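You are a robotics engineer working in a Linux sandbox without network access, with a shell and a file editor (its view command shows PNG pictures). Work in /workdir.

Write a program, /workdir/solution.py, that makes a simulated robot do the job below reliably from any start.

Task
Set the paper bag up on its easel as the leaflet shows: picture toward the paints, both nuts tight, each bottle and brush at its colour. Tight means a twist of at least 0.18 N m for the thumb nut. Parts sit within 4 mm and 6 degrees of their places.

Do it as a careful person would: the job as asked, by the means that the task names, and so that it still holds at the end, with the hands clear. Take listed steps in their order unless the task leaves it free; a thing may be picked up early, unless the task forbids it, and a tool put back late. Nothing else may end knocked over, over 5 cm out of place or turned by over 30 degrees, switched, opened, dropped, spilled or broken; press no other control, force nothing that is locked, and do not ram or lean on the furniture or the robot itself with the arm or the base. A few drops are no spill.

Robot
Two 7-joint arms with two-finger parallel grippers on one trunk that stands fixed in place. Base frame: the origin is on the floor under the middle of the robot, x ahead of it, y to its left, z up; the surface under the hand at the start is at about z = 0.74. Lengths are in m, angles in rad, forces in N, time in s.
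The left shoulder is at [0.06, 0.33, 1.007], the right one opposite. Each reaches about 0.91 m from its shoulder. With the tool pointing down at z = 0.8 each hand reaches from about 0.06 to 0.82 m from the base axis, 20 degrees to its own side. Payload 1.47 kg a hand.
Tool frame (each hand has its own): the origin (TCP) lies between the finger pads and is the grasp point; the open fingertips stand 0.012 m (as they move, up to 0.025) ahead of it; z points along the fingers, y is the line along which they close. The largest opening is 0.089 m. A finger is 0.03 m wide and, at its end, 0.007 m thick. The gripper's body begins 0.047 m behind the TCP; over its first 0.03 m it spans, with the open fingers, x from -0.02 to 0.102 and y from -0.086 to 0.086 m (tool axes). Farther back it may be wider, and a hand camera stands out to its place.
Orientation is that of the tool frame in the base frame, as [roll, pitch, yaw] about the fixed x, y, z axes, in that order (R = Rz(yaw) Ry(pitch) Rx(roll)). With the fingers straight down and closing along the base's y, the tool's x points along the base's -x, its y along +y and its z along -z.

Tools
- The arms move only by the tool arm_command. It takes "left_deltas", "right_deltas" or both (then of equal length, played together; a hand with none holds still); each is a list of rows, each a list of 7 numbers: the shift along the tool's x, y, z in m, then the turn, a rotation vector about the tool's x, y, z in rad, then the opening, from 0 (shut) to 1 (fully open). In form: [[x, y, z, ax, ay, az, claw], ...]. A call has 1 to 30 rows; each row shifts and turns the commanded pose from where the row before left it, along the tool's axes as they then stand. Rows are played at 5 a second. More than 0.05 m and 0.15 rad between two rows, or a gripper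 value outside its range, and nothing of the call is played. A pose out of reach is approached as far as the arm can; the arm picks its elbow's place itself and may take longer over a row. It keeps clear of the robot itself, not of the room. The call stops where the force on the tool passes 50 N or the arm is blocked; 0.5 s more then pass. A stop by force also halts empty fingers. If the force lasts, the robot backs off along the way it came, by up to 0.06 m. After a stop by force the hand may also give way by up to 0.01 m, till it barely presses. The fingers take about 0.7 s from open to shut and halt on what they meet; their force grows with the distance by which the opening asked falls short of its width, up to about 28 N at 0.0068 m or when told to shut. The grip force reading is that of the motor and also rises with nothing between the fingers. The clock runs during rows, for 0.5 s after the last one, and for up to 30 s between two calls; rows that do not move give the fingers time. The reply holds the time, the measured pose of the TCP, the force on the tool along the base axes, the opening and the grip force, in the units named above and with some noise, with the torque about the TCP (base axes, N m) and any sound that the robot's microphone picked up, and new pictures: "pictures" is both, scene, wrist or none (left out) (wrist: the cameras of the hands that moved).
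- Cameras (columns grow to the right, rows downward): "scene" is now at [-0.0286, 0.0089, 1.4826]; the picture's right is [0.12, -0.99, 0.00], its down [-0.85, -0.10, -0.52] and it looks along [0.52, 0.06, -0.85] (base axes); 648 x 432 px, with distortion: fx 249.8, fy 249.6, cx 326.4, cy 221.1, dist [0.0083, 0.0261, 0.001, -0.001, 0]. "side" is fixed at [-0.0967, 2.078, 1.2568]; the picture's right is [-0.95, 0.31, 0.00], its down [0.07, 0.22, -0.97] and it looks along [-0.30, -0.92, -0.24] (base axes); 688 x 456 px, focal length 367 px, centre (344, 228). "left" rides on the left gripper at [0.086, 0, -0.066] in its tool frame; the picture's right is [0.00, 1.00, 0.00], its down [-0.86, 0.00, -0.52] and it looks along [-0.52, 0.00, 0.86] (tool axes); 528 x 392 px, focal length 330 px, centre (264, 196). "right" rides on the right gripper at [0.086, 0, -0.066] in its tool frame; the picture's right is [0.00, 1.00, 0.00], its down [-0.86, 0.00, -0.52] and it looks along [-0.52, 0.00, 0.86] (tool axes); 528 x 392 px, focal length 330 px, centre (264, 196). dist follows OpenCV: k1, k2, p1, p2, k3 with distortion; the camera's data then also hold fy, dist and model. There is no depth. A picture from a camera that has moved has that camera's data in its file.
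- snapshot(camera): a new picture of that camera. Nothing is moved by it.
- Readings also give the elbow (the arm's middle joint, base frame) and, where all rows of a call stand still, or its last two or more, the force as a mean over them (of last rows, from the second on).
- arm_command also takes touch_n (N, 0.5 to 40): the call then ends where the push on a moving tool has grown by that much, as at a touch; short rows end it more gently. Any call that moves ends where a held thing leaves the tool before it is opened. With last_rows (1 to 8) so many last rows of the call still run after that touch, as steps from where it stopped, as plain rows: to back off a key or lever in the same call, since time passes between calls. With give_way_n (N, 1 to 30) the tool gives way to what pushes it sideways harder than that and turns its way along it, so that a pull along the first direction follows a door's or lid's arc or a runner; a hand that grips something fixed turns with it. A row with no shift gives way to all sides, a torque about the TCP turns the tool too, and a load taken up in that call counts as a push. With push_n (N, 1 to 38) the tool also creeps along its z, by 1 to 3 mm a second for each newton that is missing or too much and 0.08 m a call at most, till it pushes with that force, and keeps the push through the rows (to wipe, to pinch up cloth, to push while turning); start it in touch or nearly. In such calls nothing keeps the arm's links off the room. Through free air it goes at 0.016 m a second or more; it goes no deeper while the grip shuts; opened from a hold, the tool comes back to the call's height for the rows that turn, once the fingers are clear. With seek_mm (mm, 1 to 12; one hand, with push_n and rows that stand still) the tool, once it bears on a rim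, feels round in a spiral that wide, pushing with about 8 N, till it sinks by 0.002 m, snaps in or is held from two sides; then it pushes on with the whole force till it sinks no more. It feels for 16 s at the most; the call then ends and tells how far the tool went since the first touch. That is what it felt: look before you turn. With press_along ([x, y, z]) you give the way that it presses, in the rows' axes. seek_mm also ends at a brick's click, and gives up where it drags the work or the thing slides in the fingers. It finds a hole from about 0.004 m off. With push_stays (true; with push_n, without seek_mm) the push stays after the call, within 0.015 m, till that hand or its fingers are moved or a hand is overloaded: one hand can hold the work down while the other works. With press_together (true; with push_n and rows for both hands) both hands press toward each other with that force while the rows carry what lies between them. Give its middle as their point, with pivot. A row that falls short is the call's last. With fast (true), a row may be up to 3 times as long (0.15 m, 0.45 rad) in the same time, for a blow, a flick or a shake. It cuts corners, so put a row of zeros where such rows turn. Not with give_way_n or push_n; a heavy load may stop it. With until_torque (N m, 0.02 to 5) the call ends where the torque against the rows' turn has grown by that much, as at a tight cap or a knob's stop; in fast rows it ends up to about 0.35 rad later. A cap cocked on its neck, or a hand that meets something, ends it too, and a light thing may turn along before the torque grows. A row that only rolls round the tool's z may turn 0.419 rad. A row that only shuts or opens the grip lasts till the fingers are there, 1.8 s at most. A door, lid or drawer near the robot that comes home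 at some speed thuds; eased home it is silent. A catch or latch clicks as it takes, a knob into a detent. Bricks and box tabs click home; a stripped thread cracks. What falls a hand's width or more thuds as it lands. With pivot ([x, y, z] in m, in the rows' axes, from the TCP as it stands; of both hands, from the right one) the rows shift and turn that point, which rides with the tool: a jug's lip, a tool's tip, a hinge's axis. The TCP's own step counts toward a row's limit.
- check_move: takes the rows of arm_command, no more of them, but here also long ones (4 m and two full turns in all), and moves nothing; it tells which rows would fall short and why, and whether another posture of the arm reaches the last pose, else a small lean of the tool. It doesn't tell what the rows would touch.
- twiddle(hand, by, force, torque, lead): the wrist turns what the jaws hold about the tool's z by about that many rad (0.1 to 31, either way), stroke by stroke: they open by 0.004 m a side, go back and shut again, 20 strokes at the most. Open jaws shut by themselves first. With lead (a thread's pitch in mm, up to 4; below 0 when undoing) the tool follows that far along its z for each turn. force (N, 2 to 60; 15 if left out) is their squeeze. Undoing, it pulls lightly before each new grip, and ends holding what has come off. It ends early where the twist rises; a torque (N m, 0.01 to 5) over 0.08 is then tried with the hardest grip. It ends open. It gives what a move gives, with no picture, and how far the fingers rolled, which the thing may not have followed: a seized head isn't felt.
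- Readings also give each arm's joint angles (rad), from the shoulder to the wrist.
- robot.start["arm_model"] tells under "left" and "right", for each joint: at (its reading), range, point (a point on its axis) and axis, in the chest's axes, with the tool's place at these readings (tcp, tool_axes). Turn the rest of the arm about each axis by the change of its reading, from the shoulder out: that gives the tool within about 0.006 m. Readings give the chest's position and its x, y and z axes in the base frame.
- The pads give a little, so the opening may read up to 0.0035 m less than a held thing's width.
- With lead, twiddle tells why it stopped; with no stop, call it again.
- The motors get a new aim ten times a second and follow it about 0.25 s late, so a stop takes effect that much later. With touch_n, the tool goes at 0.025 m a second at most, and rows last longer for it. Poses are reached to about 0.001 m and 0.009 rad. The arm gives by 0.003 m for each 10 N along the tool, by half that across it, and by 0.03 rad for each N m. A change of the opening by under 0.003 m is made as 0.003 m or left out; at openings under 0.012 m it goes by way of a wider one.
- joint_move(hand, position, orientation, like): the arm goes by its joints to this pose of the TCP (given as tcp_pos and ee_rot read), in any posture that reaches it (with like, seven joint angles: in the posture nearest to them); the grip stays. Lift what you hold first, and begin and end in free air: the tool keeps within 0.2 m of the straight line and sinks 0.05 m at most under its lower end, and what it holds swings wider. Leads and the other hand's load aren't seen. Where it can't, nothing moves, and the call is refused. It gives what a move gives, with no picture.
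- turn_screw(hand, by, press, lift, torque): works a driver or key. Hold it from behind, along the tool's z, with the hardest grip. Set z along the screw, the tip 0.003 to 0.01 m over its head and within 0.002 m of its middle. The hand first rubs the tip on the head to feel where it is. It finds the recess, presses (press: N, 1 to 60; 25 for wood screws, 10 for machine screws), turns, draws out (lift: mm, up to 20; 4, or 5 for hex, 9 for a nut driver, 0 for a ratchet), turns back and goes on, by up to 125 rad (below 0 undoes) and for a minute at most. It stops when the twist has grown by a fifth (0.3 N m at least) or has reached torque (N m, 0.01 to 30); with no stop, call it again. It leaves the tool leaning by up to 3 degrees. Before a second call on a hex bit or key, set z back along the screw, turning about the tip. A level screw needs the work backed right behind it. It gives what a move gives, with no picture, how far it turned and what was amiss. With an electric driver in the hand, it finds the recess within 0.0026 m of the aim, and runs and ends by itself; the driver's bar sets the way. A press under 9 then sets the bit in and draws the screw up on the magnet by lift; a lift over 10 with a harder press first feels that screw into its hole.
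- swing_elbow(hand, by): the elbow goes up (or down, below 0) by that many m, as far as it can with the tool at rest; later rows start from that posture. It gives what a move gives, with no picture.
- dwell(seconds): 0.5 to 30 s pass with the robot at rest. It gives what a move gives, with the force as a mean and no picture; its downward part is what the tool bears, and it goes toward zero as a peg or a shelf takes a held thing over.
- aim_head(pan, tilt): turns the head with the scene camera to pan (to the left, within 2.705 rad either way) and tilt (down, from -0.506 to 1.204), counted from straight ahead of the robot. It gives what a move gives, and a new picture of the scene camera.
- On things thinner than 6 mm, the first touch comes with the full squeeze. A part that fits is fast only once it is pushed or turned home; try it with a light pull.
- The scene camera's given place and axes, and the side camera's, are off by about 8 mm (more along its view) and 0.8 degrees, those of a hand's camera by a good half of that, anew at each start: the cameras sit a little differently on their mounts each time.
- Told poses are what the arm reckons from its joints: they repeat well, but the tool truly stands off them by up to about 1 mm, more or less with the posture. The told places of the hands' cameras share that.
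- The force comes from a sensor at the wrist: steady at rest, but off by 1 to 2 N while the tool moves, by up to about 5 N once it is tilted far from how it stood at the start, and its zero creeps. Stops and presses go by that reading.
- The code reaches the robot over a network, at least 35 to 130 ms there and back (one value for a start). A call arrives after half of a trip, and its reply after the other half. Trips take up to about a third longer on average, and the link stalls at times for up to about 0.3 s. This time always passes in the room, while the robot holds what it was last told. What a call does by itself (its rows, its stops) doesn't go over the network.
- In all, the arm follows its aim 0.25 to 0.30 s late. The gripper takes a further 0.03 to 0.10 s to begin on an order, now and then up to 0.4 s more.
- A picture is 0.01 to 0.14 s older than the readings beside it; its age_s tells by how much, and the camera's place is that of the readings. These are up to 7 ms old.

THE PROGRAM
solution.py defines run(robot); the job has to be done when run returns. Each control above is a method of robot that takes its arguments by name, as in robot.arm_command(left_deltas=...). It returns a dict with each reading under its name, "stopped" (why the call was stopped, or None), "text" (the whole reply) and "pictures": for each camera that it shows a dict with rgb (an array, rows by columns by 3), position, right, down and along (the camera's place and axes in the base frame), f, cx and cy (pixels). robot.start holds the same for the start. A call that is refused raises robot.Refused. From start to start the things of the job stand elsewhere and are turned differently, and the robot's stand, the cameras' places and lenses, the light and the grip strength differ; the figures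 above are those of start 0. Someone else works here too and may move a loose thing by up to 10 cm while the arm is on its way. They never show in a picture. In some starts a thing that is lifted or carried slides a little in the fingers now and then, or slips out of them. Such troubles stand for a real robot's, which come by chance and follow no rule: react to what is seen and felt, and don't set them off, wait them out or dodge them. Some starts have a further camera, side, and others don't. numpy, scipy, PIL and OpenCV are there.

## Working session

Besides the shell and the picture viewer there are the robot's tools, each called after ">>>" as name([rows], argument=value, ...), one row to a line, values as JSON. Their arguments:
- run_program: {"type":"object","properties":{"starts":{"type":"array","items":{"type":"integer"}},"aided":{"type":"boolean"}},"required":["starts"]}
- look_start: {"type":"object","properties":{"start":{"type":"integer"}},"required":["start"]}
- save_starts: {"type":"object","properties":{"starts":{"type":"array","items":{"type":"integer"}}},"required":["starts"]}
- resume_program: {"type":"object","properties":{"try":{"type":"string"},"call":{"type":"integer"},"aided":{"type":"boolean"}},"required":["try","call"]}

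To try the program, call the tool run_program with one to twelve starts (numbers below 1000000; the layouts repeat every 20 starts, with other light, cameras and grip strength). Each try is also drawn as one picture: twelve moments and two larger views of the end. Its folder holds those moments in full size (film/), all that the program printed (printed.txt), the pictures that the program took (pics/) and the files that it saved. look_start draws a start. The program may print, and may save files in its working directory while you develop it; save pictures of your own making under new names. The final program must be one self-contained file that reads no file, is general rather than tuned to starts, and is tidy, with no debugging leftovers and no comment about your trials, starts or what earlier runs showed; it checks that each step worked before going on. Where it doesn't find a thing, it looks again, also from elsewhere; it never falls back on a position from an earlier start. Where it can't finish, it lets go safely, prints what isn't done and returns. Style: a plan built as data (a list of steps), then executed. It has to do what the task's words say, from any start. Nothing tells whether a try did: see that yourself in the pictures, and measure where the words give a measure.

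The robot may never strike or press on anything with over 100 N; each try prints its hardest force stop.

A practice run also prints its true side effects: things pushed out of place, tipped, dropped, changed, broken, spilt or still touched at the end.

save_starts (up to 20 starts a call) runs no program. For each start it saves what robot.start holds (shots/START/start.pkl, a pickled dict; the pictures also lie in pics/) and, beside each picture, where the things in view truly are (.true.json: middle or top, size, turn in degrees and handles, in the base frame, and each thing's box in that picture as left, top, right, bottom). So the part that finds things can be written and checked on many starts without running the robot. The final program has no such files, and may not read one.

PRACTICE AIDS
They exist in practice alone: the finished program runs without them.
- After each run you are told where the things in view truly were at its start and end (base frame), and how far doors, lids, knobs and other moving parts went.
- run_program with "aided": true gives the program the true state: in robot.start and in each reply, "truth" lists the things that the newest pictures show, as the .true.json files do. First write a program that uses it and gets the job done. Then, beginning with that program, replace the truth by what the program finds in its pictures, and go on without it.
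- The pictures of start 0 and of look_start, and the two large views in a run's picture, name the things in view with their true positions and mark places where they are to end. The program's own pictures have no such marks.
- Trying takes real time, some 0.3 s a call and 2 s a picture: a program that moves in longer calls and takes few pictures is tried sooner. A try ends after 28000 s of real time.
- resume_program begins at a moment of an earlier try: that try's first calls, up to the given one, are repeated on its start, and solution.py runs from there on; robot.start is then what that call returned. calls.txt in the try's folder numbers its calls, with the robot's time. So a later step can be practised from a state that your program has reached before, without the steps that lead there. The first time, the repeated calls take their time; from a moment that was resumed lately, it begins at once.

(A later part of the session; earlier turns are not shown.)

```bash
cd /workdir && cat src/f_job.py src/z_debug.py
```

```text
# ------------------------------------------------------------ doing the job

NUT_PITCH, NUT_TORQUE = 1.0, 0.28
FEEL = sorted(((i + j % 2 / 2, j * 0.87) for i in range(-3, 4) for j in range(-3, 4)), key=lambda spot: norm(spot))[:25]


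class Job(Scene):
    """The steps that the plan is made of."""

    def posts(self, part):
        """The uprights that guide this part to its place."""
        if part.kind not in (bag(), bar(), nut()):
            return []
        return [self.parts[f'{side} upright'] for side, sign in (('left', 1), ('right', -1)) if sign * part.place[1, 3] >= 0]

    def seat(self, part):
        """Where the part belongs on the easel as that now stands."""
        pose = self.base.pose @ part.place
        tops = np.array([carry(post.pose, (0, 0, POST_HEIGHT + 10))[0] for post in self.posts(part)])
        if len(tops):
            across = tops[0] - tops[-1] if len(tops) == 2 else pose[:3, 1]
            pose = shift(*tops.mean(0)[:2], pose[2, 3]) @ turn(Z, np.degrees(np.arctan2(-across[0], across[1])))
        return pose

    def seats(self, part):
        return [SimpleNamespace(pose=lambda yaw=yaw: self.seat(part) @ turn(Z, yaw), depth=part.depth, clear=part.clear,
                                final=True) for yaw in part.kind.yaws]

    def spare_places(self, part):
        """Where the part can be put down to be taken anew."""
        if part.rack is not None and part.kind is not upright():
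            poses, depth = [self.board.pose @ part.rack @ turn(Z, yaw) for yaw in part.kind.yaws], RACK_TOP - RACK_FLOOR
        else:
            spots = [self.board.pose @ shift(x, y) for x in (-130, -100) for y in (0, -70, 70, -140, 140, -210, 210)]
            others = planes_of([thing for thing in self.things(part) if thing is not self.board])
            room = clearance(carry(np.array(spots), part.shape.rims), np.zeros(len(part.shape.rims)), others)
            poses = [spots[k] @ turn(Z, yaw) for k in np.argsort(-room.clip(0, 35), kind='stable')[:2] if room[k] > 8
                     for yaw in part.kind.yaws]
            depth = 0
        return [SimpleNamespace(pose=lambda pose=pose: pose, depth=depth, clear=depth + 15, final=False) for pose in poses]

    def lift_for(self, part):
        """How far the part has to go straight up to be free."""
        if norm(part.pose[:2, 3] - (self.base.pose @ part.place)[:2, 3]) < 8:
            return max(part.clear + (self.base.pose @ part.place)[2, 3] - part.pose[2, 3], 15) + part.slide
        return 30 + part.slide

    @staticmethod
    def standoff(part, hold):
        """How far behind its grip the hand has to be for the fingers to be off the part."""
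        return float(np.clip(38 - carry(hold, part.shape.corners)[:, 2].min(), 55, 85))

    def room_cost(self, part, tools, openings):
        """A cost for how close the hand comes to other things; infinite where it would touch them."""
        floor = planes_of([self.table, self.board])
        others = planes_of([thing for thing in [*self.things(part), *self.keep_out] if thing is not self.board])
        least = np.min([hand_clearance(tools, opening, others) for opening in openings], 0)
        low = np.min([hand_clearance(tools, opening, floor) for opening in openings], 0)
        return np.where((least > 1.5) & (low > 1.2), 6 / np.maximum(least, 1), np.inf)

    def placing_strain(self, arm, part, holds, place):
        """The cost of bringing the part to a place with each of these holds (its poses in the tool's frame)."""
        tools = place.pose() @ inv(holds)
        cost = np.maximum(arm.strain(tools), arm.strain(raised(tools, place.clear + part.slide)))
        foot = carry(inv(LENS) @ holds, (0, 0, 0))[:, 0]
        sidelong = angle_between(foot, rotate(inv(LENS) @ holds, -Z))
        return cost + 1.5 * ((abs(foot[:, 1]) > 0.53 * foot[:, 2]) | (sidelong < 9))

    def placing_room(self, part, hold, width, place):
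        tool = place.pose() @ inv(hold)
        way = [raised(tool, height) for height in np.linspace(0, place.clear, 4)]
        away = min((self.room_cost(part, between(tool, back, 20, 9), [width + 7]).max()
                    for back in self.retreats(part, tool, hold)))
        return max(self.room_cost(part, np.array(way), [width]).max(), self.room_cost(part, tool[None], [width + 7])[0], away)

    def retreats(self, part, tool, hold):
        back = self.standoff(part, hold)
        return [tool @ shift(z=-back), raised(tool, back)]

    def approach(self, arm, part, grip, tool):
        """The cost of the best way in to a grip, and the pose that it starts from, in the grip's frame."""
        opening = grip.width + 2 * grip.play
        best, there = (np.inf, None), self.room_cost(part, tool[None], [opening, grip.width])[0]
        for extra, back in enumerate(self.retreats(part, tool, inv(grip.tool)) if there < np.inf else []):
            way = between(tool, back, 15, 9)
            if hand_clearance(inv(tool @ inv(grip.tool)) @ way, opening, part.shape.planes).min() > 1:
                cost = max(there, self.room_cost(part, way, [opening]).max()) + arm.strain(back) / 4 + extra
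                best = min(best, (cost, inv(tool) @ back), key=lambda each: each[0])
        return best

    def choose_grip(self, part, places):
        """The arm, grip and way in that best serve both to take the part and to bring it to one of the places."""
        lies = part.pose[2, 2] < 0.8 and not part.kind.flips
        grips = [grip for grip in part.kind.grips if lies or not grip.lying]
        holds = inv([grip.tool for grip in grips])
        starts = [part.pose]
        if part.kind.flips and part.pose[2, 2] < 0.4:
            starts.append(part.pose @ shift(*part.shape.middle) @ turn(Y, 180) @ shift(*-part.shape.middle))
        options = []
        for start, arm in product(starts, self.arms):
            tools = start @ inv(holds)
            rolls = arm.posture(tools).roll
            taking = np.maximum(arm.strain(tools), arm.strain(raised(tools, self.lift_for(part))))
            taking += [grip.cost for grip in grips] + abs(rolls - arm.roll) / 400 + 0.15 * arm.parked
            for tried in (tool for by, tool in part.failed_grips if by is arm):
                taking += 3 * ramp(norm(untwist(inv(tried) @ tools), axis=1), 60, 20)
            taking[hand_clearance(tools, 30, planes_of([self.table, self.board]), step=9) < -5] = np.inf
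            for place in places:
                costs = taking + self.placing_strain(arm, part, holds, place)
                costs += abs(rolls - arm.posture(place.pose() @ inv(holds)).roll) / 400
                options += [(costs[k], k, start, arm, place, tools[k]) for k in np.flatnonzero(costs < 25)]
        ways_in, feasible = {}, []
        for cost, k, start, arm, place, tool in sorted(options, key=lambda option: option[0]):
            if feasible and cost + 0.3 > min(feasible)[0] or len(feasible) > 40:
                break
            key = k, id(start), arm
            ways_in[key] = ways_in.get(key) or self.approach(arm, part, grips[k], tool)
            cost += ways_in[key][0]
            if cost < np.inf:
                cost += self.placing_room(part, holds[k], grips[k].width, place)
            if cost < np.inf:
                feasible.append((cost, len(feasible), start, arm, grips[k], ways_in[key][1]))
        if not feasible:
            return None
        part.put(min(feasible)[2])
        return min(feasible)[3:]

    def choose_place(self, arm, part, places):
        """The best of the places for the part as it is held now."""
        costs = [self.placing_strain(arm, part, part.local[None], place)[0]
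                 + abs(arm.posture(place.pose() @ inv(part.local)).roll - arm.roll) / 400 for place in places]
        costs = [cost if cost == np.inf else cost + self.placing_room(part, part.local, arm.opening + 1, place)
                 for cost, place in zip(costs, places)]
        return places[np.argmin(costs)] if min(costs, default=np.inf) < np.inf else None

    def pick(self, part, arm, grip, back):
        """Takes the part, after a last look at it."""
        self.park(self.other(arm))
        arm.jaws = grip.width + 2 * grip.play
        planned = part.pose @ grip.tool
        part.failed_grips.append((arm, planned))
        self.move(arm, planned @ back)
        view = self.photo(arm)
        if not self.resight(part, view):
            part.lose()
            raise Trouble(f'the {part.name} is not where it was')
        tool, lift = view.told @ arm.mount.local @ inv(view.camera) @ part.pose @ grip.tool, self.lift_for(part)
        if norm(untwist(inv(planned) @ tool)) > 6:
            part.failed_grips.pop()
            raise Trouble(f'the {part.name} has shifted')
        way = unit(back[:3, 3])
        arm.glide(tool @ back, 5)
        if arm.glide(tool @ shift(*6 * way), 5, touch_n=5) or arm.glide(tool, 1.5, touch_n=3):
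            short = norm(arm.pose[:3, 3] - tool[:3, 3])
            arm.glide(arm.pose @ (shift(*2 * way) if short < 3 else back), 10)
            if short >= 3:
                raise Trouble(f'the fingers met something on the way to the {part.name}')
        off = untwist(inv(arm.pose) @ tool)
        arm.grip(0)
        if not -4 < arm.opening - grip.width < 2.5:
            arm.grip(grip.width + 2 * grip.play)
            arm.glide(arm.pose @ back)
            raise Trouble(f'the fingers missed the {part.name}')
        arm.held, part.parent, part.seated, part.failed_grips = part, arm, False, []
        part.local = part.hold = twist(off * [1, 0, 1, 0, 1, 0]) @ inv(grip.tool)
        arm.rise(lift, 8)

    def steer(self, arm, pose, pace, **until):
        """Moves the held part straight to this pose."""
        return arm.glide(pose @ inv(arm.held.local), pace, arm.held.local[:3, 3], **until)

    def watch(self, arm, place):
        """Brings the other hand to where it sees the held part's lower end from the side."""
        part, helper = arm.held, self.other(arm)
        target = raised(place.pose(), place.depth + 12)[:3, 3]
        between_fingers = part.kind is nut()
        side = unit(np.cross(arm.pose[:3, 1], Z) if between_fingers else arm.pose[:3, 1] * [1, 1, 0])
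        side *= np.sign(side @ (target - helper.shoulder) + 300 * side[0])
        seated = Body(hand(round(arm.opening) + 7).shape, place.pose() @ inv(part.local))
        with suppress(NoWay):
            self.look(helper, target, 210, side - (0.45 if between_fingers else 0.7) * Z, past=self.things(part),
                      planes=np.concatenate([self.obstacles(helper), seated.planes]))

    def measure_held(self, arm):
        """Measures how the part sits in the fingers and to the easel.  Returns how far its lower end was off."""
        part = arm.held
        down = rotate(inv(arm.pose), -Z)
        frame = arm.pose @ shift(z=10) @ turn(Y, np.degrees(np.arctan2(down[0], down[2])))
        views = [self.photo(each) for each in self.arms if not each.parked]
        before, part.local = part.local, part.hold
        self.gauge(part, views, frame, (1, 0.7, 1, 0.3, 0.6, 0.3), (3, 0.4, 9, 0.2, 3.5, 0.2))
        if norm((part.local - part.hold)[:3, 3]) > 2.5:
            part.hold = part.local
        return norm((part.local - before)[:3, 3])

    def line_up(self, arm, place):
        """Brings the held part over its place, with the other hand watching."""
        part = arm.held
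        for _ in range(4):
            self.move(arm, raised(place.pose(), place.clear + part.slide) @ inv(part.local))
            if place.depth and self.other(arm).parked:
                self.watch(arm, place)
            if self.measure_held(arm) < 4:
                return
            if self.choose_place(arm, part, [place]) is None:
                raise Trouble(f'the {part.name} has slid too far in the fingers')

    def lower_into(self, arm, place):
        """Brings the held part to its place, feels it in, and lets go."""
        part, mouth = arm.held, place.depth
        self.line_up(arm, place)

        def height():
            return part.pose[2, 3] - place.pose()[2, 3]

        def hover(above, aside, pace):
            if self.steer(arm, shift(*aside, above) @ place.pose(), pace, touch_n=3):
                arm.rise(5, 3)

        def sink():
            for level, pace, force in ((mouth - 4, 1.2, 3), (3, 4, 5), (-4, 1.2, 3)):
                if height() > level + 0.5 and arm.rise(level - height(), pace, touch_n=force):
                    return

        hover(place.clear, (0, 0), 4)
        misses = 0
        for attempt in range(len(FEEL)):
            hover(mouth + 5, FEEL[misses], 3)
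            if attempt % 2 == 0 and self.measure_held(arm) > 1.5:
                misses = 0
                hover(mouth + 5, FEEL[misses], 2)
            hover(mouth + 2.5, FEEL[misses], 1.5)
            sink()
            for _ in range(3):
                if not 2.5 < height() < mouth - 3:
                    break
                push = 0.5 * unit(arm.force * [1, 1, 0])
                arm.rise(2, 2)
                self.measure_held(arm)
                arm.play([shift(*push) @ arm.aim])
                sink()
            if 0 < mouth < 10 and height() < 2.5:
                self.measure_held(arm)
            if height() < max(2.5, 0.4 * mouth):
                return self.let_go(arm, place.final)
            arm.rise(max(mouth - height(), 0) + 4, 4)
            misses += 1
        arm.rise(place.clear + part.slide - height(), 10)
        raise Trouble(f'the {part.name} does not go in')

    def let_go(self, arm, on_easel):
        """Opens the fingers and draws the hand off the part."""
        part, hold = arm.held, arm.held.local
        arm.rise(0.8, 2)
        arm.held = None
        part.put(part.pose, self.base if on_easel else None)
        arm.grip(arm.opening + 9)
        self.back_off(arm, self.retreats(part, arm.aim, hold))

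    def back_off(self, arm, goals):
        planes = self.obstacles(arm)
        ways = [between(arm.aim, goal, 10, 5) for goal in goals]
        ways = [way[:max(1, np.argmin(np.r_[arm.posture(way).slack > 4, False]))] for way in ways]
        arm.play(max(ways, key=lambda way: np.minimum(arm.clearance(way, planes), 3).mean() + len(way) / 8))

    def sits_at(self, part, pose):
        """Whether the part, as it is known, is at this pose."""
        turned = min(abs(heading(inv(pose @ turn(Z, yaw)) @ part.pose)) for yaw in part.kind.yaws)
        return (norm(part.middle - carry(pose, part.shape.middle)[0]) < 3.2 and angle_between(part.pose[:3, 2], Z) < 4.5
                and (part.kind.round or turned < 4.5))

    def shows_at(self, part, pose, views):
        """Whether the pictures show the part at this pose on the easel."""
        part.put(min((pose @ turn(Z, yaw) for yaw in part.kind.yaws), key=lambda each: abs(heading(inv(each) @ part.pose))), self.base)
        shown = self.gauge(part, views, part.pose, (0.6, 0.6, 0.6, 0.4, 0.4, 1.2), (1.5, 1.5, 7, 1.5, 1.5, 2))
        return shown and self.sits_at(part, pose)
< truncated lines 277-307 >
...ent
            place = self.choose_place(arm, part, self.seats(part)) or self.choose_place(arm, part, self.spare_places(part))
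            if place is None:
                raise Trouble(f'the {name} cannot be set down as it is held')
            self.lower_into(arm, place)
            part.seated = place.final and self.confirm(arm, part, self.seat(part))
            if not part.seated:
                part.lose()
        if not part.seated:
            raise Trouble(f'the {name} is not in its place')

    def choose_stroke(self, part):
        """The arm and the row of poses with which the nut is best turned clockwise."""
        foot = self.seat(part)[:3, 3] - NUT_RISE * Z
        options = []
        for arm, pitch in product(self.arms, (0, 10, -10, 18, -18, 26, -26)):
            slant, aside = np.radians(abs(pitch)), -pitch / 4.5
            depth = (4.5 - (15 - abs(aside)) * np.sin(slant)) / np.cos(slant)
            grip = turn(Y, -pitch) @ DOWN @ shift(aside, 0, depth - fingertip(27))
            tools = np.array([shift(*foot + 7 * Z) @ turn(Z, -yaw) @ grip for yaw in range(0, 720, 15)])
            costs = arm.strain(tools) + self.room_cost(part, tools, [27, 37])
            smooth = abs(np.diff(arm.posture(tools).roll)) < 60
            for first, steps in product(range(24), (12, 8, 6, 4)):
                if smooth[first:first + steps].all():
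                    cost = (costs[first:first + steps + 1].max() + arm.strain(raised(tools[first], 22)) / 4 + 12 / steps
                            + abs(pitch) / 10 + 0.3 * arm.parked)
                    options.append((cost, arm, tools[first], 15 * steps))
        cost, arm, start, sweep = min(options, key=lambda option: option[0])
        if cost == np.inf:
            raise Trouble(f'the {part.name} cannot be turned')
        return arm, start, sweep

    def tighten(self, name):
        """Screws a nut down stroke by stroke, until the wrist feels the twist that is asked for."""
        part = self.parts[name]
        if part.tight:
            return
        self.install(name)
        arm, start, sweep = self.choose_stroke(part)
        self.park(self.other(arm))
        arm.jaws = 42
        self.move(arm, raised(start, 22))
        view = self.photo(arm)
        self.gauge(part, [view], shift(*part.middle), (0.6, 0.6, 1, 0.3, 0.3, 0.3))
        told = view.told @ arm.mount.local @ inv(view.camera)
        axis = carry(told, part.middle)[0] * [1, 1, 0]
        start = shift(*axis - self.seat(part)[:3, 3] * [1, 1, 0]) @ start

        def stroke(angles):
            return [shift(*axis - NUT_PITCH * angle / 360 * Z) @ turn(Z, -angle) @ shift(*-axis) @ start for angle in angles]

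        arm.glide(start, 3, touch_n=4)
        turned, firm = 0, False
        try:
            while not part.tight:
                if turned > 360 * (NUT_RISE / NUT_PITCH + 3):
                    raise Trouble(f'the {name} does not get tight')
                arm.play(stroke([0]))
                arm.grip(0)
                if not 22 < arm.opening < 30:
                    raise Trouble(f'the fingers missed the {name}')
                before = arm.pose
                angles = np.arange(1.5, 45.1, 1.5) if firm else np.arange(7.5, sweep + 1, 7.5)
                stopped = arm.play(stroke(angles), until_torque=NUT_TORQUE if firm else 0.16)
                went = -heading(arm.pose @ inv(before)) % 360 if stopped else angles[-1]
                went = 0 if went > angles[-1] + 20 else went
                turned += went
                part.tight, firm = firm and stopped, stopped
                arm.jaws = 37
                if not part.tight:
                    arm.play([arm.aim] * 2 + stroke([*np.linspace(went, 0, int(went / 20) + 2)[1:], 0, 0]), fast=True)
                    arm.forget_drift(0.9)
        finally:
            arm.grip(40)
            self.back_off(arm, [raised(arm.aim, 40), arm.aim @ shift(z=-40)])
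        down = raised(self.seat(part), -NUT_RISE)
        part.put(down, self.base)
        if not self.confirm(arm, part, down):
            part.tight = False
            raise Trouble(f'the {name} is not down on the bar')

    def inspect(self):
        """Looks the finished easel over from the front."""
        self.park(self.left)
        target = carry(self.base.pose, (0, 0, 120))[0]
        views = [self.look(self.right, target, 330, rotate(self.base.pose, X + aside * Y - 0.7 * Z)) for aside in (0.5, -0.1)]
        for part in self.parts.values():
            pose = raised(self.base.pose @ part.place, -NUT_RISE * part.tight)
            if part.seated and not self.shows_at(part, pose, views):
                print(f'The {part.name} does not show at its place.')

    def recover(self):
        """After a trouble: gets both hands free of whatever they touch."""
        for arm in self.arms:
            if arm.dropped:
                arm.dropped = False
                arm.grip(50)
                self.back_off(arm, [raised(arm.aim, 70), arm.aim @ shift(z=-70)])
            elif not arm.parked and self.board.local is not None and arm.clearance(arm.pose[None], self.obstacles(arm))[0] < 5:
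                away = shift(*40 * unit(arm.pose[:3, 3] - self.other(arm).pose[:3, 3])) @ arm.aim
                self.back_off(arm, [raised(arm.aim, 40), arm.aim @ shift(z=-40), away])

    def empty_hands(self, but=None):
        """Puts down what is still held: at a spare place, or else right where it is."""
        for arm in self.arms:
            part = arm.held
            if part and part is not but:
                place = self.choose_place(arm, part, self.spare_places(part))
                with suppress(Trouble):
                    if place:
                        self.lower_into(arm, place)
                if arm.held:
                    arm.rise(self.board.pose[2, 3] - 15 - carry(part.pose, part.shape.corners)[:, 2].min(), 4, touch_n=4)
                    self.let_go(arm, False)
                part.lose()

    def finish(self):
        """Takes both hands clear, with nothing in them."""
        self.empty_hands()
        for arm in self.arms:
            self.park(arm)


# ------------------------------------------------------------------ the plan

def step(title, action, *arguments, after=None):
    return SimpleNamespace(title=title, action=action, arguments=arguments, after=after)


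PLAN = [
    step('find the easel', Job.find_easel),
    step('survey the left side', Job.survey, 'left', after='find the easel'),
    step('survey the right side', Job.survey, 'right', after='survey the left side'),
    step('find the parts', Job.take_stock, after='survey the right side'),
    step('stand the right upright', Job.install, 'right upright', after='find the parts'),
    step('stand the left upright', Job.install, 'left upright', after='stand the right upright'),
    step('slide the bag in', Job.install, 'bag', after='stand the left upright'),
    step('lay the bar on', Job.install, 'bar', after='slide the bag in'),
    step('screw on the left nut', Job.tighten, 'left nut', after='lay the bar on'),
    step('screw on the right nut', Job.tighten, 'right nut', after='lay the bar on'),
    step('stand the red bottle', Job.install, 'red bottle', after='find the parts'),
    step('stand the green bottle', Job.install, 'green bottle', after='find the parts'),
    step('stand the black brush', Job.install, 'black brush', after='find the parts'),
    step('stand the blue brush', Job.install, 'blue brush', after='find the parts'),
    step('look the easel over', Job.inspect, after='find the parts'),
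    step('take the hands clear', Job.finish),
]
ATTEMPTS = 5


def run(robot):
    job, done = Job(robot), {None}
    for each in PLAN:
        for _ in range(ATTEMPTS if each.after in done else 0):
            try:
                job.recover()
                each.action(job, *each.arguments)
            except (Trouble, robot.Refused) as trouble:
                print(f'Trying to {each.title}: {trouble}')
            else:
                done.add(each.title)
                break
    undone = [each.title for each in PLAN if each.title not in done]
    print('Not done: ' + ', '.join(undone) + '.' if undone else 'The easel is set up.')


# ---- development add-on
import pickle as _pickle, time as _time, traceback as _tb, os as _os
np.set_printoptions(suppress=True, linewidth=200, precision=2)
_L = SimpleNamespace(n=0, events=[], t=0.0, calls=0, truth=None, job=None, depth=0)
def _say(*a):
    with open('dbg.txt', 'a') as f: print(f'[{_L.t:6.1f} #{_L.calls}]', ' ' * _L.depth, *a, file=f)
class _Robot:
    def __init__(s, r): s.r, s.start, s.Refused = r, r.start, r.Refused
    def __getattr__(s, name):
        def call(**k):
            _L.calls += 1
            rep = getattr(s.r, name)(**k)
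            _L.t = float(rep.get('time', _L.t) or _L.t); _L.last = rep
            if rep.get('truth'): _L.truth = rep['truth']
            _L.events.append(('call', _L.calls, name, k, {a: b for a, b in rep.items() if a != 'pictures'}))
            if name == 'check_move' and 'fall short' in rep['text']: _say('check_move:', rep['text'][:300].replace('\n', ' '))
            if rep.get('stopped'):
                side = 'left' if 'left_deltas' in k else 'right'
                if 'changed by as much' not in rep['stopped']: _say('   stop:', rep['stopped'][:120], np.array(rep[side + '_wrist_force']), np.array(rep[side + '_ft_torque']))
            for line in rep['text'].split('\n') if name != 'check_move' else []:
                if not line.startswith(('time', 'left_', 'right_', 'chest', 'head pan', 'stops so far', 'stopped in', 'left joints allow', 'right joints allow', 'picture')) and name not in ('snapshot', 'swing_elbow'): _say('   TEXT', line[:200])
            return rep
        return call
def _name(job, x):
    if x is None: return None
    for k in ('left', 'right', 'base', 'board'):
        if getattr(job, k) is x: return k
    return x.name
def _state(job):
    return dict(parts={k: (p.local, _name(job, p.parent), p.seated, p.tight, p.hold, p.last_seen) for k, p in job.parts.items()}, base=job.base.local, board=job.board.local,
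                arms={a.side: dict(pose=a.pose, opening=a.opening, elbow=a.elbow, mount=a.mount.local, held=_name(job, a.held), parked=a.parked, roll=a.roll, aim=a.aim, jaws=a.jaws, sag=a.sag) for a in job.arms},
                surveyed=len(job.keep_out) == len(KEEP_OUT))
def _arg(job, a):
    if isinstance(a, View): return ('view', a.n, a.local)
    if isinstance(a, (Part, Arm)): return ('thing', _name(job, a))
    if isinstance(a, list): return ('list', [_arg(job, b) for b in a])
    if isinstance(a, SimpleNamespace): return ('other', None)
    return ('plain', a)
def _true(part):
    words = {'upright': 'upright', 'bag': 'gift bag', 'bar': 'slotted', 'nut': 'thumb nut', 'red bottle': 'red craft', 'green bottle': 'pine craft', 'black brush': 'black mop', 'blue brush': 'blue mop'}
    key = [w for k, w in words.items() if k in part.name][0] if part.name != 'bar' else 'slotted'
    c = [t for t in _L.truth or [] if key in t['name']]
    if not c or part.local is None: return ''
    t = min(c, key=lambda t: norm(np.array(t['centre']) * 1000 - part.middle))
    return f"err {(part.middle - np.array(t['centre']) * 1000).round(1)} true tilt {t.get('tilt')} yaw {t.get('yaw')}"
def _where(job, part):
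    if part.local is None: return 'not found'
    return f'{untwist(inv(job.base.pose) @ part.pose).round(1)} {_true(part)}'
def _desc(arm, T):
    at = arm.posture(T); return f"{arm.side} tilt {angle_between(T[:3, 2], -Z):.0f} cam {T[:3, 0].round(1)} slack {at.slack:.0f} roll {at.roll:.0f} bend {at.bend:.0f}"
def _wrap(name, before=None, after=None, log=False):
    f = getattr(Job, name)
    def g(job, *a, **k):
        if log: _L.events.append(('vision', _L.calls, name, [_arg(job, x) for x in a], _state(job)))
        if before: _say(name, before(job, *a))
        t = _time.process_time(); _L.depth += 1
        try: r = f(job, *a, **k)
        except Trouble as e: _say('!!', name, e); raise
        finally: _L.depth -= 1
        if after: _say(name, '->', after(job, r, *a), f'cpu {_time.process_time() - t:.1f}')
        return r
    g.__name__ = name; setattr(Job, name, g)
_photo = Scene.photo
def photo(job, arm=None):
    v = _photo(job, arm); _L.n += 1; v.n = _L.n
    pic = dict(list(_L.last['pictures'].values())[0]); pic['rgb'] = cv2.imencode('.png', pic['rgb'])[1]
    _L.events.append(('photo', _L.calls, v.n, arm and arm.side, pic, _state(job), _L.truth))
    return v
Scene.photo = photo
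_wrap('find_easel', after=lambda j, r: untwist(j.base.pose))
_wrap('survey', after=lambda j, r, side: f"base {untwist(j.base.pose)} mount {untwist(getattr(j, side).mount.local)}")
_wrap('take_stock', after=lambda j, r: untwist(inv(j.base.pose) @ j.board.pose))
_wrap('search', after=lambda j, r, p, v: f'{p.name} {[x.n for x in v] if len(v) < 5 else ""} {_where(j, p)}', log=True)
_wrap('find', before=lambda j, p, *a: p.name)
_wrap('resight', after=lambda j, r, p, v: f'{r} {p.name} [{v.n}] {_where(j, p)}', log=True)
_wrap('gauge', after=lambda j, r, p, v, *a: f'{r} {p.name} {[x.n for x in v]} {_where(j, p)} share {agreement(p, v, j.things())[0]:.2f}', log=True)
_wrap('pick', before=lambda j, p, arm, grip, back: f'{p.name} {_desc(arm, p.pose @ grip.tool)} at {carry(grip.tool, [0, 0, fingertip(grip.width)])[0].round()}',
      after=lambda j, r, p, arm, *a: f'opening {arm.opening:.1f}')
_wrap('lower_into', before=lambda j, arm, place: f'{arm.held.name} {_desc(arm, place.pose() @ inv(arm.held.local))} final {place.final} at {untwist(inv(j.base.pose) @ place.pose())}')
_wrap('measure_held', after=lambda j, r, arm: f'moved {r:.2f}')
_wrap('steer', after=lambda j, r, arm, pose, pace: f'{r} to {untwist(inv(j.seat(arm.held)) @ pose)[:3]} at {untwist(inv(j.seat(arm.held)) @ arm.held.pose)[:3]} F {arm.force}')
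_rise = Arm.rise
def rise(arm, h, pace, **k):
    r = _rise(arm, h, pace, **k)
    if k and arm.held: _say('sink ->', r, untwist(inv(_L.job.seat(arm.held)) @ arm.held.pose)[:3], arm.force)
    return r
Arm.rise = rise
_init = Scene.__init__
def init(j, r): _init(j, r); _L.job = j
Scene.__init__ = init
_wrap('watch', after=lambda j, r, arm, place: _desc(j.other(arm), j.other(arm).pose))
_wrap('confirm', after=lambda j, r, arm, p, pose: f'{r} {p.name}')
_wrap('choose_stroke', after=lambda j, r, p: f'{_desc(r[0], r[1])} sweep {r[2]}')
_wrap('install', before=lambda j, n: n)
_wrap('tighten', before=lambda j, n: n)
_wrap('inspect', before=lambda j: '')
_wrap('finish', before=lambda j: '')
for _s in PLAN: _s.action = getattr(Job, _s.action.__name__)
_run = run
def run(robot):
    try: _run(_Robot(robot))
    except Exception: _tb.print_exc(); print(_tb.format_exc())
    finally:
        _pickle.dump(dict(start={k: v for k, v in robot.start.items() if k != 'pictures'}, events=_L.events), open('log.pkl', 'wb'))
        _say('end; cpu', round(_time.process_time()))
```

```bash
cd /workdir && sed -n 272,312p src/f_job.py; cat mock.py; cat t19.py; cat lg.py; cat ed.py; cat t8.py; cat dv.py
```

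```text
    def shows_at(self, part, pose, views):
        """Whether the pictures show the part at this pose on the easel."""
        part.put(min((pose @ turn(Z, yaw) for yaw in part.kind.yaws), key=lambda each: abs(heading(inv(each) @ part.pose))), self.base)
        shown = self.gauge(part, views, part.pose, (0.6, 0.6, 0.6, 0.4, 0.4, 1.2), (1.5, 1.5, 7, 1.5, 1.5, 2))
        return shown and self.sits_at(part, pose)

    def confirm(self, arm, part, pose):
        """Checks by sight that the part sits at this pose: from where the hands are, or else from the front."""
        if self.shows_at(part, pose, [self.photo(each) for each in self.arms if not each.parked]):
            return True
        self.park(self.other(arm))
        target, views = carry(pose, part.shape.middle)[0], []
        for aside in (0.6, -0.6):
            with suppress(NoWay):
                views.append(self.look(arm, target, 240, rotate(self.base.pose, X + aside * Y - 0.8 * Z), past=self.things(part)))
        return bool(views) and self.shows_at(part, pose, views)

    def install(self, name):
        """Brings a part to its place, by way of a spare place if it cannot be held suitably at once."""
        part = self.parts[name]
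        self.empty_hands(but=part)
        for _ in range(3):
            if part.local is None:
                self.find(part)
                if self.sits_at(part, self.seat(part)):
                    part.put(part.pose, self.base)
                    part.seated = True
            if part.seated:
                return
            if not isinstance(part.parent, Arm):
                choice = self.choose_grip(part, self.seats(part)) or self.choose_grip(part, self.spare_places(part))
                if choice is None:
                    part.lose()
                    raise Trouble(f'the {name} cannot be gripped where it is')
                self.pick(part, *choice)
            arm = part.parent
            place = self.choose_place(arm, part, self.seats(part)) or self.choose_place(arm, part, self.spare_places(part))
            if place is None:
                raise Trouble(f'the {name} cannot be set down as it is held')
            self.lower_into(arm, place)
            part.seated = place.final and self.confirm(arm, part, self.seat(part))
"""kinematic mock with truth for perception: checks planning on all layouts"""
from dv import *
import dv
class Refused(Exception): pass
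class Mock:
    Refused=Refused
    def __init__(s,n):
        s.start=pk.start(n); s.n=n; s.time=0; s.calls=0; s.T={};s.o={};s.q={}
        for side in('left','right'):
            a=Arm(s,side); s.T[side]=a.pose; s.o[side]=a.opening; s.q[side]=a.joints
        s.model={side:Arm(s,side) for side in s.T}; s.width=None; s.turned=0; s.limit=set(); s.ymin=0; s.swings=0; s.jm=0; s.j2=0
    def reply(s,stopped=None):
        r={'stopped':stopped,'text':stopped or ''}
        for side,T in s.T.items():
            at=s.model[side].posture(T)
            r.update({side+'_tcp_pos':T[:3,3]/1000,side+'_ee_rot':Rotation.from_matrix(T[:3,:3]).as_euler('xyz'),side+'_opening':s.o[side]/1000,side+'_elbow':s.model[side].links(s.q[side])[0][3]/1000,side+'_wrist_force':[0,0,0],side+'_joint angles':np.radians(s.q[side])})
        return r
    def arm_command(s,**k):
        side='left' if 'left_deltas' in k else 'right'; rows=np.array(k[side+'_deltas']); assert 1<=len(rows)<=30
        lim=3 if k.get('fast') else 1
        assert norm(rows[:,:3],axis=1).max()<=0.05*lim and norm(rows[:,3:6],axis=1).max()<=0.15*lim and 0<=rows[:,6].min() and rows[:,6].max()<=1,rows
        s.calls+=1; s.time+=0.7+0.2*len(rows); stop=None
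        for r in rows:
            s.move(side,s.T[side]@twist([*r[:3]*1000,*np.degrees(r[3:6])])); s.o[side]=r[6]*89 if r[6]>0 else s.width-1
            if 'until_torque' in k:
                s.turned+=np.degrees(norm(r[3:6]))
                if s.turned>2200: stop='the torque grew; now the measured'; break
        return s.reply(stop)
    def check_move(s,**k): return {'text':'ok'}
    def jac(s,side):
        p,ax,T=s.model[side].links(s.q[side]); p=np.r_[p,T[None,:3,3]]; return np.r_[np.radians(np.cross(ax,p[7]-p[:7])).T,ax.T],p
    def move(s,side,G):
        for b in between(s.T[side],G,8,2):
            J,p=s.jac(side); a=s.model[side]; R=np.eye(3)
            for ax,d in zip(a.axes,s.q[side]-a.rest): R=R@cv2.Rodrigues(ax*np.radians(d))[0]
            R=R@a.pose[:3,:3]; e=np.r_[b[:3,3]-p[7],np.degrees(cv2.Rodrigues(b[:3,:3]@R.T)[0][:,0])]; r=a.ranges; W=np.ones(7)
            for _ in range(2):
                dq=W*(np.linalg.pinv(J*W,1e-3)@e); W=W*~((s.q[side]+dq<r[:,0])|(s.q[side]+dq>r[:,1]))
            s.q[side]=s.q[side]+dq; s.T[side]=b; s.j2=max(s.j2,abs(s.q[side][2]))
            r=s.model[side].ranges
            if s.q[side][3]<30 and not s.limit: print('   STRAIGHT',side,s.q[side].round(),desc(s.model[side],b),b[:3,3].round(),[f.name for f in __import__('traceback').extract_stack()[4:-2]])
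            if ((s.q[side]<r[:,0]).any() or (s.q[side]>r[:,1]).any()) and not s.limit: print('   LIMIT',side,s.q[side].round(),desc(s.model[side],b),b[:3,3].round(),[f.name for f in __import__('traceback').extract_stack()[4:-2]])
            if (s.q[side]<r[:,0]).any() or (s.q[side]>r[:,1]).any(): s.limit.add((side,int(np.argmax((s.q[side]<r[:,0])|(s.q[side]>r[:,1])))))
            if side=='right': s.ymin=min(s.ymin,p[3,1])
    def joint_move(s,hand,position,orientation,like):
        s.q[hand]=np.degrees(like); s.time+=2.5; s.jm+=1; return s.reply()
    def swing_elbow(s,hand,by):
        z0=s.jac(hand)[1][3,2]
        for _ in range(25):
            J,p=s.jac(hand); nul=np.linalg.svd(J)[2][-1]; z=[s.model[hand].links(s.q[hand]+k*nul*0.7)[0][3,2] for k in(-1,0,1)]
            if np.argmax(z)==1: break
            s.q[hand]=s.q[hand]+(np.argmax(z)-1)*nul*0.7
        s.swings+=1; s.time+=3; return s.reply()
def true_poses(n):
    B=shift(*pk.basepos(n)*1000,749); out={}; nuts=['left nut','right nut']
    for t in pk.truth(n):
        c=np.array(t['centre'])*1000
        if 'slotted' in t['name']: out['bar']=shift(*c)@turn(Z,t['yaw']+90)@shift(z=-5)
        if 'bottle' in t['name']: out['red bottle' if 'red' in t['name'] else 'green bottle']=shift(*c)@(turn(Z,-90)@turn(Y,90) if t['tilt']>45 else EYE)@shift(z=-50)
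        if 'nut' in t['name'] and nuts: out[nuts.pop(0)]=shift(*c)@turn(Z,180 if t['tilt']<80 else t['yaw']+90)@turn(Y,t['tilt'])@shift(z=-7)
    return B,out
def desc(arm,T):
    at=arm.posture(T); return f"{arm.side[0]} tilt {angle_between(T[:3,2],-Z):.0f} cam {np.round((T[:3,:3]@X),1)} slack {at.slack:.0f} roll {at.roll:.0f} bend {at.bend:.0f}"
def go(n,verbose=True):
    robot=Mock(n); B,poses=true_poses(n)
    class J(Job):
        def photo(s,arm=None): return SimpleNamespace(told=EYE,camera=EYE)
        def find_easel(s): s.base.put(B); s.board.put(B)
        def survey(s,side):
            arm=getattr(s,side); s.park(s.other(arm))
            for spot,d,yaw,slant in [((0,0),270,y,sl) for y,sl in ((0, 38), (90, 12), (180, 0), (270, 32))]+[((-60,arm.sign*290),340,y,sl) for y,sl in((270, 5), (90, 25), (20, 38))]:
                s.look_over(arm,spot,d,yaw,slant)
                if verbose>1: print('  look',desc(arm,arm.pose),arm.pose[:3,3].round(),round(robot.time))
        def take_stock(s):
            for p in s.parts.values():
                if p.rack is not None: p.put(B@p.rack)
                elif p.name in poses: p.put(poses[p.name])
                else: p.put(B@shift(-140,-150-60*('left' in p.name))); print('  made up',p.name)
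            s.keep_out=s.keep_out[1:]
        def resight(s,p,v): return True
        def gauge(s,*a): return True
        def find(s,part,near=None): part.put(part.last)
        def let_go(s,arm,e):
            p=arm.held; Job.let_go(s,arm,e); p.last=raised(p.pose,3.2); p.put(p.last,p.parent)
        def pick(s,part,arm,grip,back):
            robot.width=grip.width; print(f'  {part.name}: pick',desc(arm,part.pose@grip.tool),'at',carry(grip.tool,[0,0,fingertip(grip.width)])[0].round(),'w',grip.width,'back',back[:3,3].round(),f'{time.time()-t0:.0f}s'); Job.pick(s,part,arm,grip,back)
        def lower_into(s,arm,place):
            p=arm.held; hid=s.placing_strain(arm,p,p.local[None],place)[0]-max(arm.strain(place.pose()@inv(p.local)),arm.strain(raised(place.pose()@inv(p.local),place.clear+p.slide)))
            print('      place',desc(arm,raised(place.pose()@inv(p.local),place.clear)),'final' if place.final else 'SPARE','HIDDEN' if hid>1 else '',round(float(s.placing_room(p,p.local,arm.opening+1,place)),1)); s.hid=hid>1; Job.lower_into(s,arm,place)
        def watch(s,arm,place): Job.watch(s,arm,place); h=s.other(arm); print(f"      watch {arm.held.name}",'NONE' if h.parked else '',desc(h,h.pose),'along',(h.pose@LENS)[:3,2].round(1))
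        def choose_stroke(s,part):
            r=Job.choose_stroke(s,part); robot.turned=0; robot.width=27; print('      stroke',desc(r[0],r[1]),r[2]); return r
    for st in PLAN: st.action=getattr(J,st.action.__name__)
    dv.Job=J; t0=time.time(); run(robot); dv.Job=Job
    print('start',n,'robot time',round(robot.time),'calls',robot.calls,'cpu',round(time.time()-t0),'swings',robot.swings,'jm',robot.jm,'j2',round(robot.j2),'limits',robot.limit,'elbow y rel',round(robot.ymin-B[1,3]))
if __name__=='__main__':
    for n in map(int,sys.argv[2:]): print('=== start',n,pk.basepos(n)); go(n,int(sys.argv[1]))
import mock
from mock import *
A=dv.Arm; tr=A.travel; st=A.stretches; al=A.allows
log=[]
def stretches(s,poses,planes):
    r=st(s,poses,planes); log.append('ok' if r else ('limit %s'%s.bad.round() if s.bad is not None else 'elbow')); s.bad=None; return r
def allows(s,j):
    r=al(s,j); s.bad=None if r else j; return r
def travel(s,goal,planes):
    log.clear()
    try: tr(s,goal,planes)
    except NoWay:
        print('   NOWAY',s.joints.round(),desc(s,s.aim),s.aim[:3,3].round(),'->',desc(s,goal),goal[:3,3].round(),'room',s.clearance(np.array([s.aim,goal]),planes).round(),log[:3],[f.name for f in __import__('traceback').extract_stack()[3:-1]]); raise
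A.travel=travel; A.stretches=stretches; A.allows=allows
for n in sys.argv[1:]: go(int(n),1)
"""offline access to a run's log"""
from dv import *
class Log:
    def __init__(s,run):
        d=pickle.load(open(glob.glob(f'/workdir/runs/{run}/**/log.pkl',recursive=True)[0],'rb')); s.start=d['start']; s.ev=d['events']
        s.photos={e[2]:e for e in s.ev if e[0]=='photo'}; s.vis=[e for e in s.ev if e[0]=='vision']; s.calls={e[1]:e for e in s.ev if e[0]=='call'}
        s.Refused=Exception; s.job=Job(s); s.cache={}
    def thing(s,n): return None if n is None else s.job.parts.get(n) or getattr(s.job,n)
    def restore(s,st):
        j=s.job; j.base.local=st['base']; j.board.local=st['board']
        for k,(loc,par,se,ti,*more) in st['parts'].items(): p=j.parts[k]; p.local,p.parent,p.seated,p.tight=loc,s.thing(par),se,ti; p.hold,p.last_seen=more or (loc,None)
        for k,a in st['arms'].items():
            arm=getattr(j,k); arm.pose,arm.opening,arm.elbow,arm.parked,arm.roll,arm.aim,arm.jaws=[a[x] for x in('pose','opening','elbow','parked','roll','aim','jaws')]; arm.mount.local=a['mount']; arm.held=s.thing(a['held'])
        j.keep_out=[Body(sh,EYE,j.board) for sh in ([] if st['surveyed'] else [UNSURVEYED])+KEEP_OUT]
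        return j
    def view(s,n):
        if n not in s.cache:
            _,_,_,side,pic,st,truth=s.photos[n]; pic=dict(pic); pic['rgb']=cv2.imdecode(pic['rgb'],1); blinds=[]
            for k,a in st['arms'].items():
                arm=Arm(s,k); arm.pose,arm.opening,arm.elbow=a['pose'],a['opening'],a['elbow']; blinds+=arm.bodies()[:1 if k==side else 2]
            s.cache[n]=View(pic,getattr(s.job,side).mount if side else s.job.head_mount,blinds); s.cache[n].n=n; s.cache[n].truth=truth; s.cache[n].side=side
        return s.cache[n]
    def arg(s,a):
        if a[0]=='view': v=s.view(a[1]); v.local=a[2]; return v
        if a[0]=='thing': return s.thing(a[1])
        if a[0]=='list': return [s.arg(b) for b in a[1]]
        return a[1]
    def at(s,e):
        s.restore(e[4]); return [s.arg(a) for a in e[3]]
    def show(s,n):
        s.restore(s.photos[n][5]); return overlay(s.view(n),s.job.things() if s.job.base.local is not None else [])
def sub(f,a,b):
    f=f'/workdir/src/{f}' if '/' not in f else f
    s=open(f).read(); assert s.count(a)==1,(f,s.count(a),a); open(f,'w').write(s.replace(a,b))
def block(f,start,end,new):
    f=f'/workdir/src/{f}' if '/' not in f else f
    s=open(f).read(); assert s.count(start)==1,(f,s.count(start),start); i=s.index(start); j=len(s) if end is None else s.index(end,i+1); open(f,'w').write(s[:i]+new+s[j:])
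A,B,C,D,E,F,Z_='a_geom.py','b_kit.py','c_vision.py','d_arm.py','e_see.py','f_job.py','z_debug.py'
"""offline take_stock on logged surveys"""
from lg import *
def truthof(L):
    th={}
    for e in L.photos.values():
        for t in e[6] or []: th[(t['name'],tuple(t['centre']))]=t
    return list(th.values())
W={'upright':'upright','bag':'gift bag','bar':'slotted','nut':'thumb nut','red bottle':'red craft','green bottle':'pine craft','black brush':'black mop','blue brush':'blue mop'}
def err(p,truth):
    if p.local is None: return f'{p.name} MISSING'
    key=[w for k,w in W.items() if p.name.endswith(k)][0]; t=min([t for t in truth if key in t['name']],key=lambda t:norm(np.array(t['centre'])*1000-p.middle))
    e=p.middle-np.array(t['centre'])*1000; dt=angle_between(p.pose[:3,2],Z)-min(t['tilt'],180-t['tilt'])
    return f"{p.name} {e.round(1)} tilt {t['tilt']}{dt:+.0f}" if norm(e)>1.6 or abs(dt)>2.5 else ''
def stock(run):
    L=Log(run); e=L.vis[0]; part,views=L.at(e); j=L.job; j.views={'all':views}; j.find=lambda *a:None; j.board.put(j.base.pose)
    t=time.process_time(); j.take_stock(); truth=truthof(L)
    print(run,f'{time.process_time()-t:.0f}s',untwist(inv(j.base.pose)@j.board.pose)[[0,1,5]],[x for x in (err(p,truth) for p in j.parts.values()) if x],flush=True); return L,j,views
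if __name__=='__main__':
    for r in sys.argv[1:]: stock(r)
"""dev helpers: load the sources, draw overlays"""
import pickle,glob,sys,time,cv2,numpy as np
from mont import mont
import pk
np.set_printoptions(suppress=True,linewidth=200,precision=2)
for f in sorted(glob.glob('/workdir/src/[a-y]_*.py')): exec(compile(open(f).read(),f,'exec'))
def overlay(view,bodies,blockers=(),k=2,crop=None,rot=True):
    im=cv2.resize(view.rgb[:,:,::-1].copy(),None,fx=k,fy=k,interpolation=cv2.INTER_CUBIC)
    for b in bodies:
        if b.pose is None: continue
        e=edge_offsets(b,view,[x for x in [*bodies,*blockers] if x.pose is not None],2)
        for p,o,s in zip(view.pixels(e.local),e.offset,e.strength):
            c=(0,255,0) if abs(o)<0.6 and s>0.2 else (0,255,255) if abs(o)<1.2 and s>0.2 else (255,0,255)
            cv2.circle(im,tuple(np.round(((p+.5)*k-.5)*8).astype(int)),6,c,-1,cv2.LINE_AA,3)
    if crop is not None:
        c=((view.project(np.array([crop[0]]))[0]+.5)*k).astype(int); h=crop[1]
        c=np.clip(c,h,np.array(im.shape[1::-1])-h); im=im[c[1]-h:c[1]+h,c[0]-h:c[0]+h]
    return cv2.rotate(im,cv2.ROTATE_180) if rot else im
```

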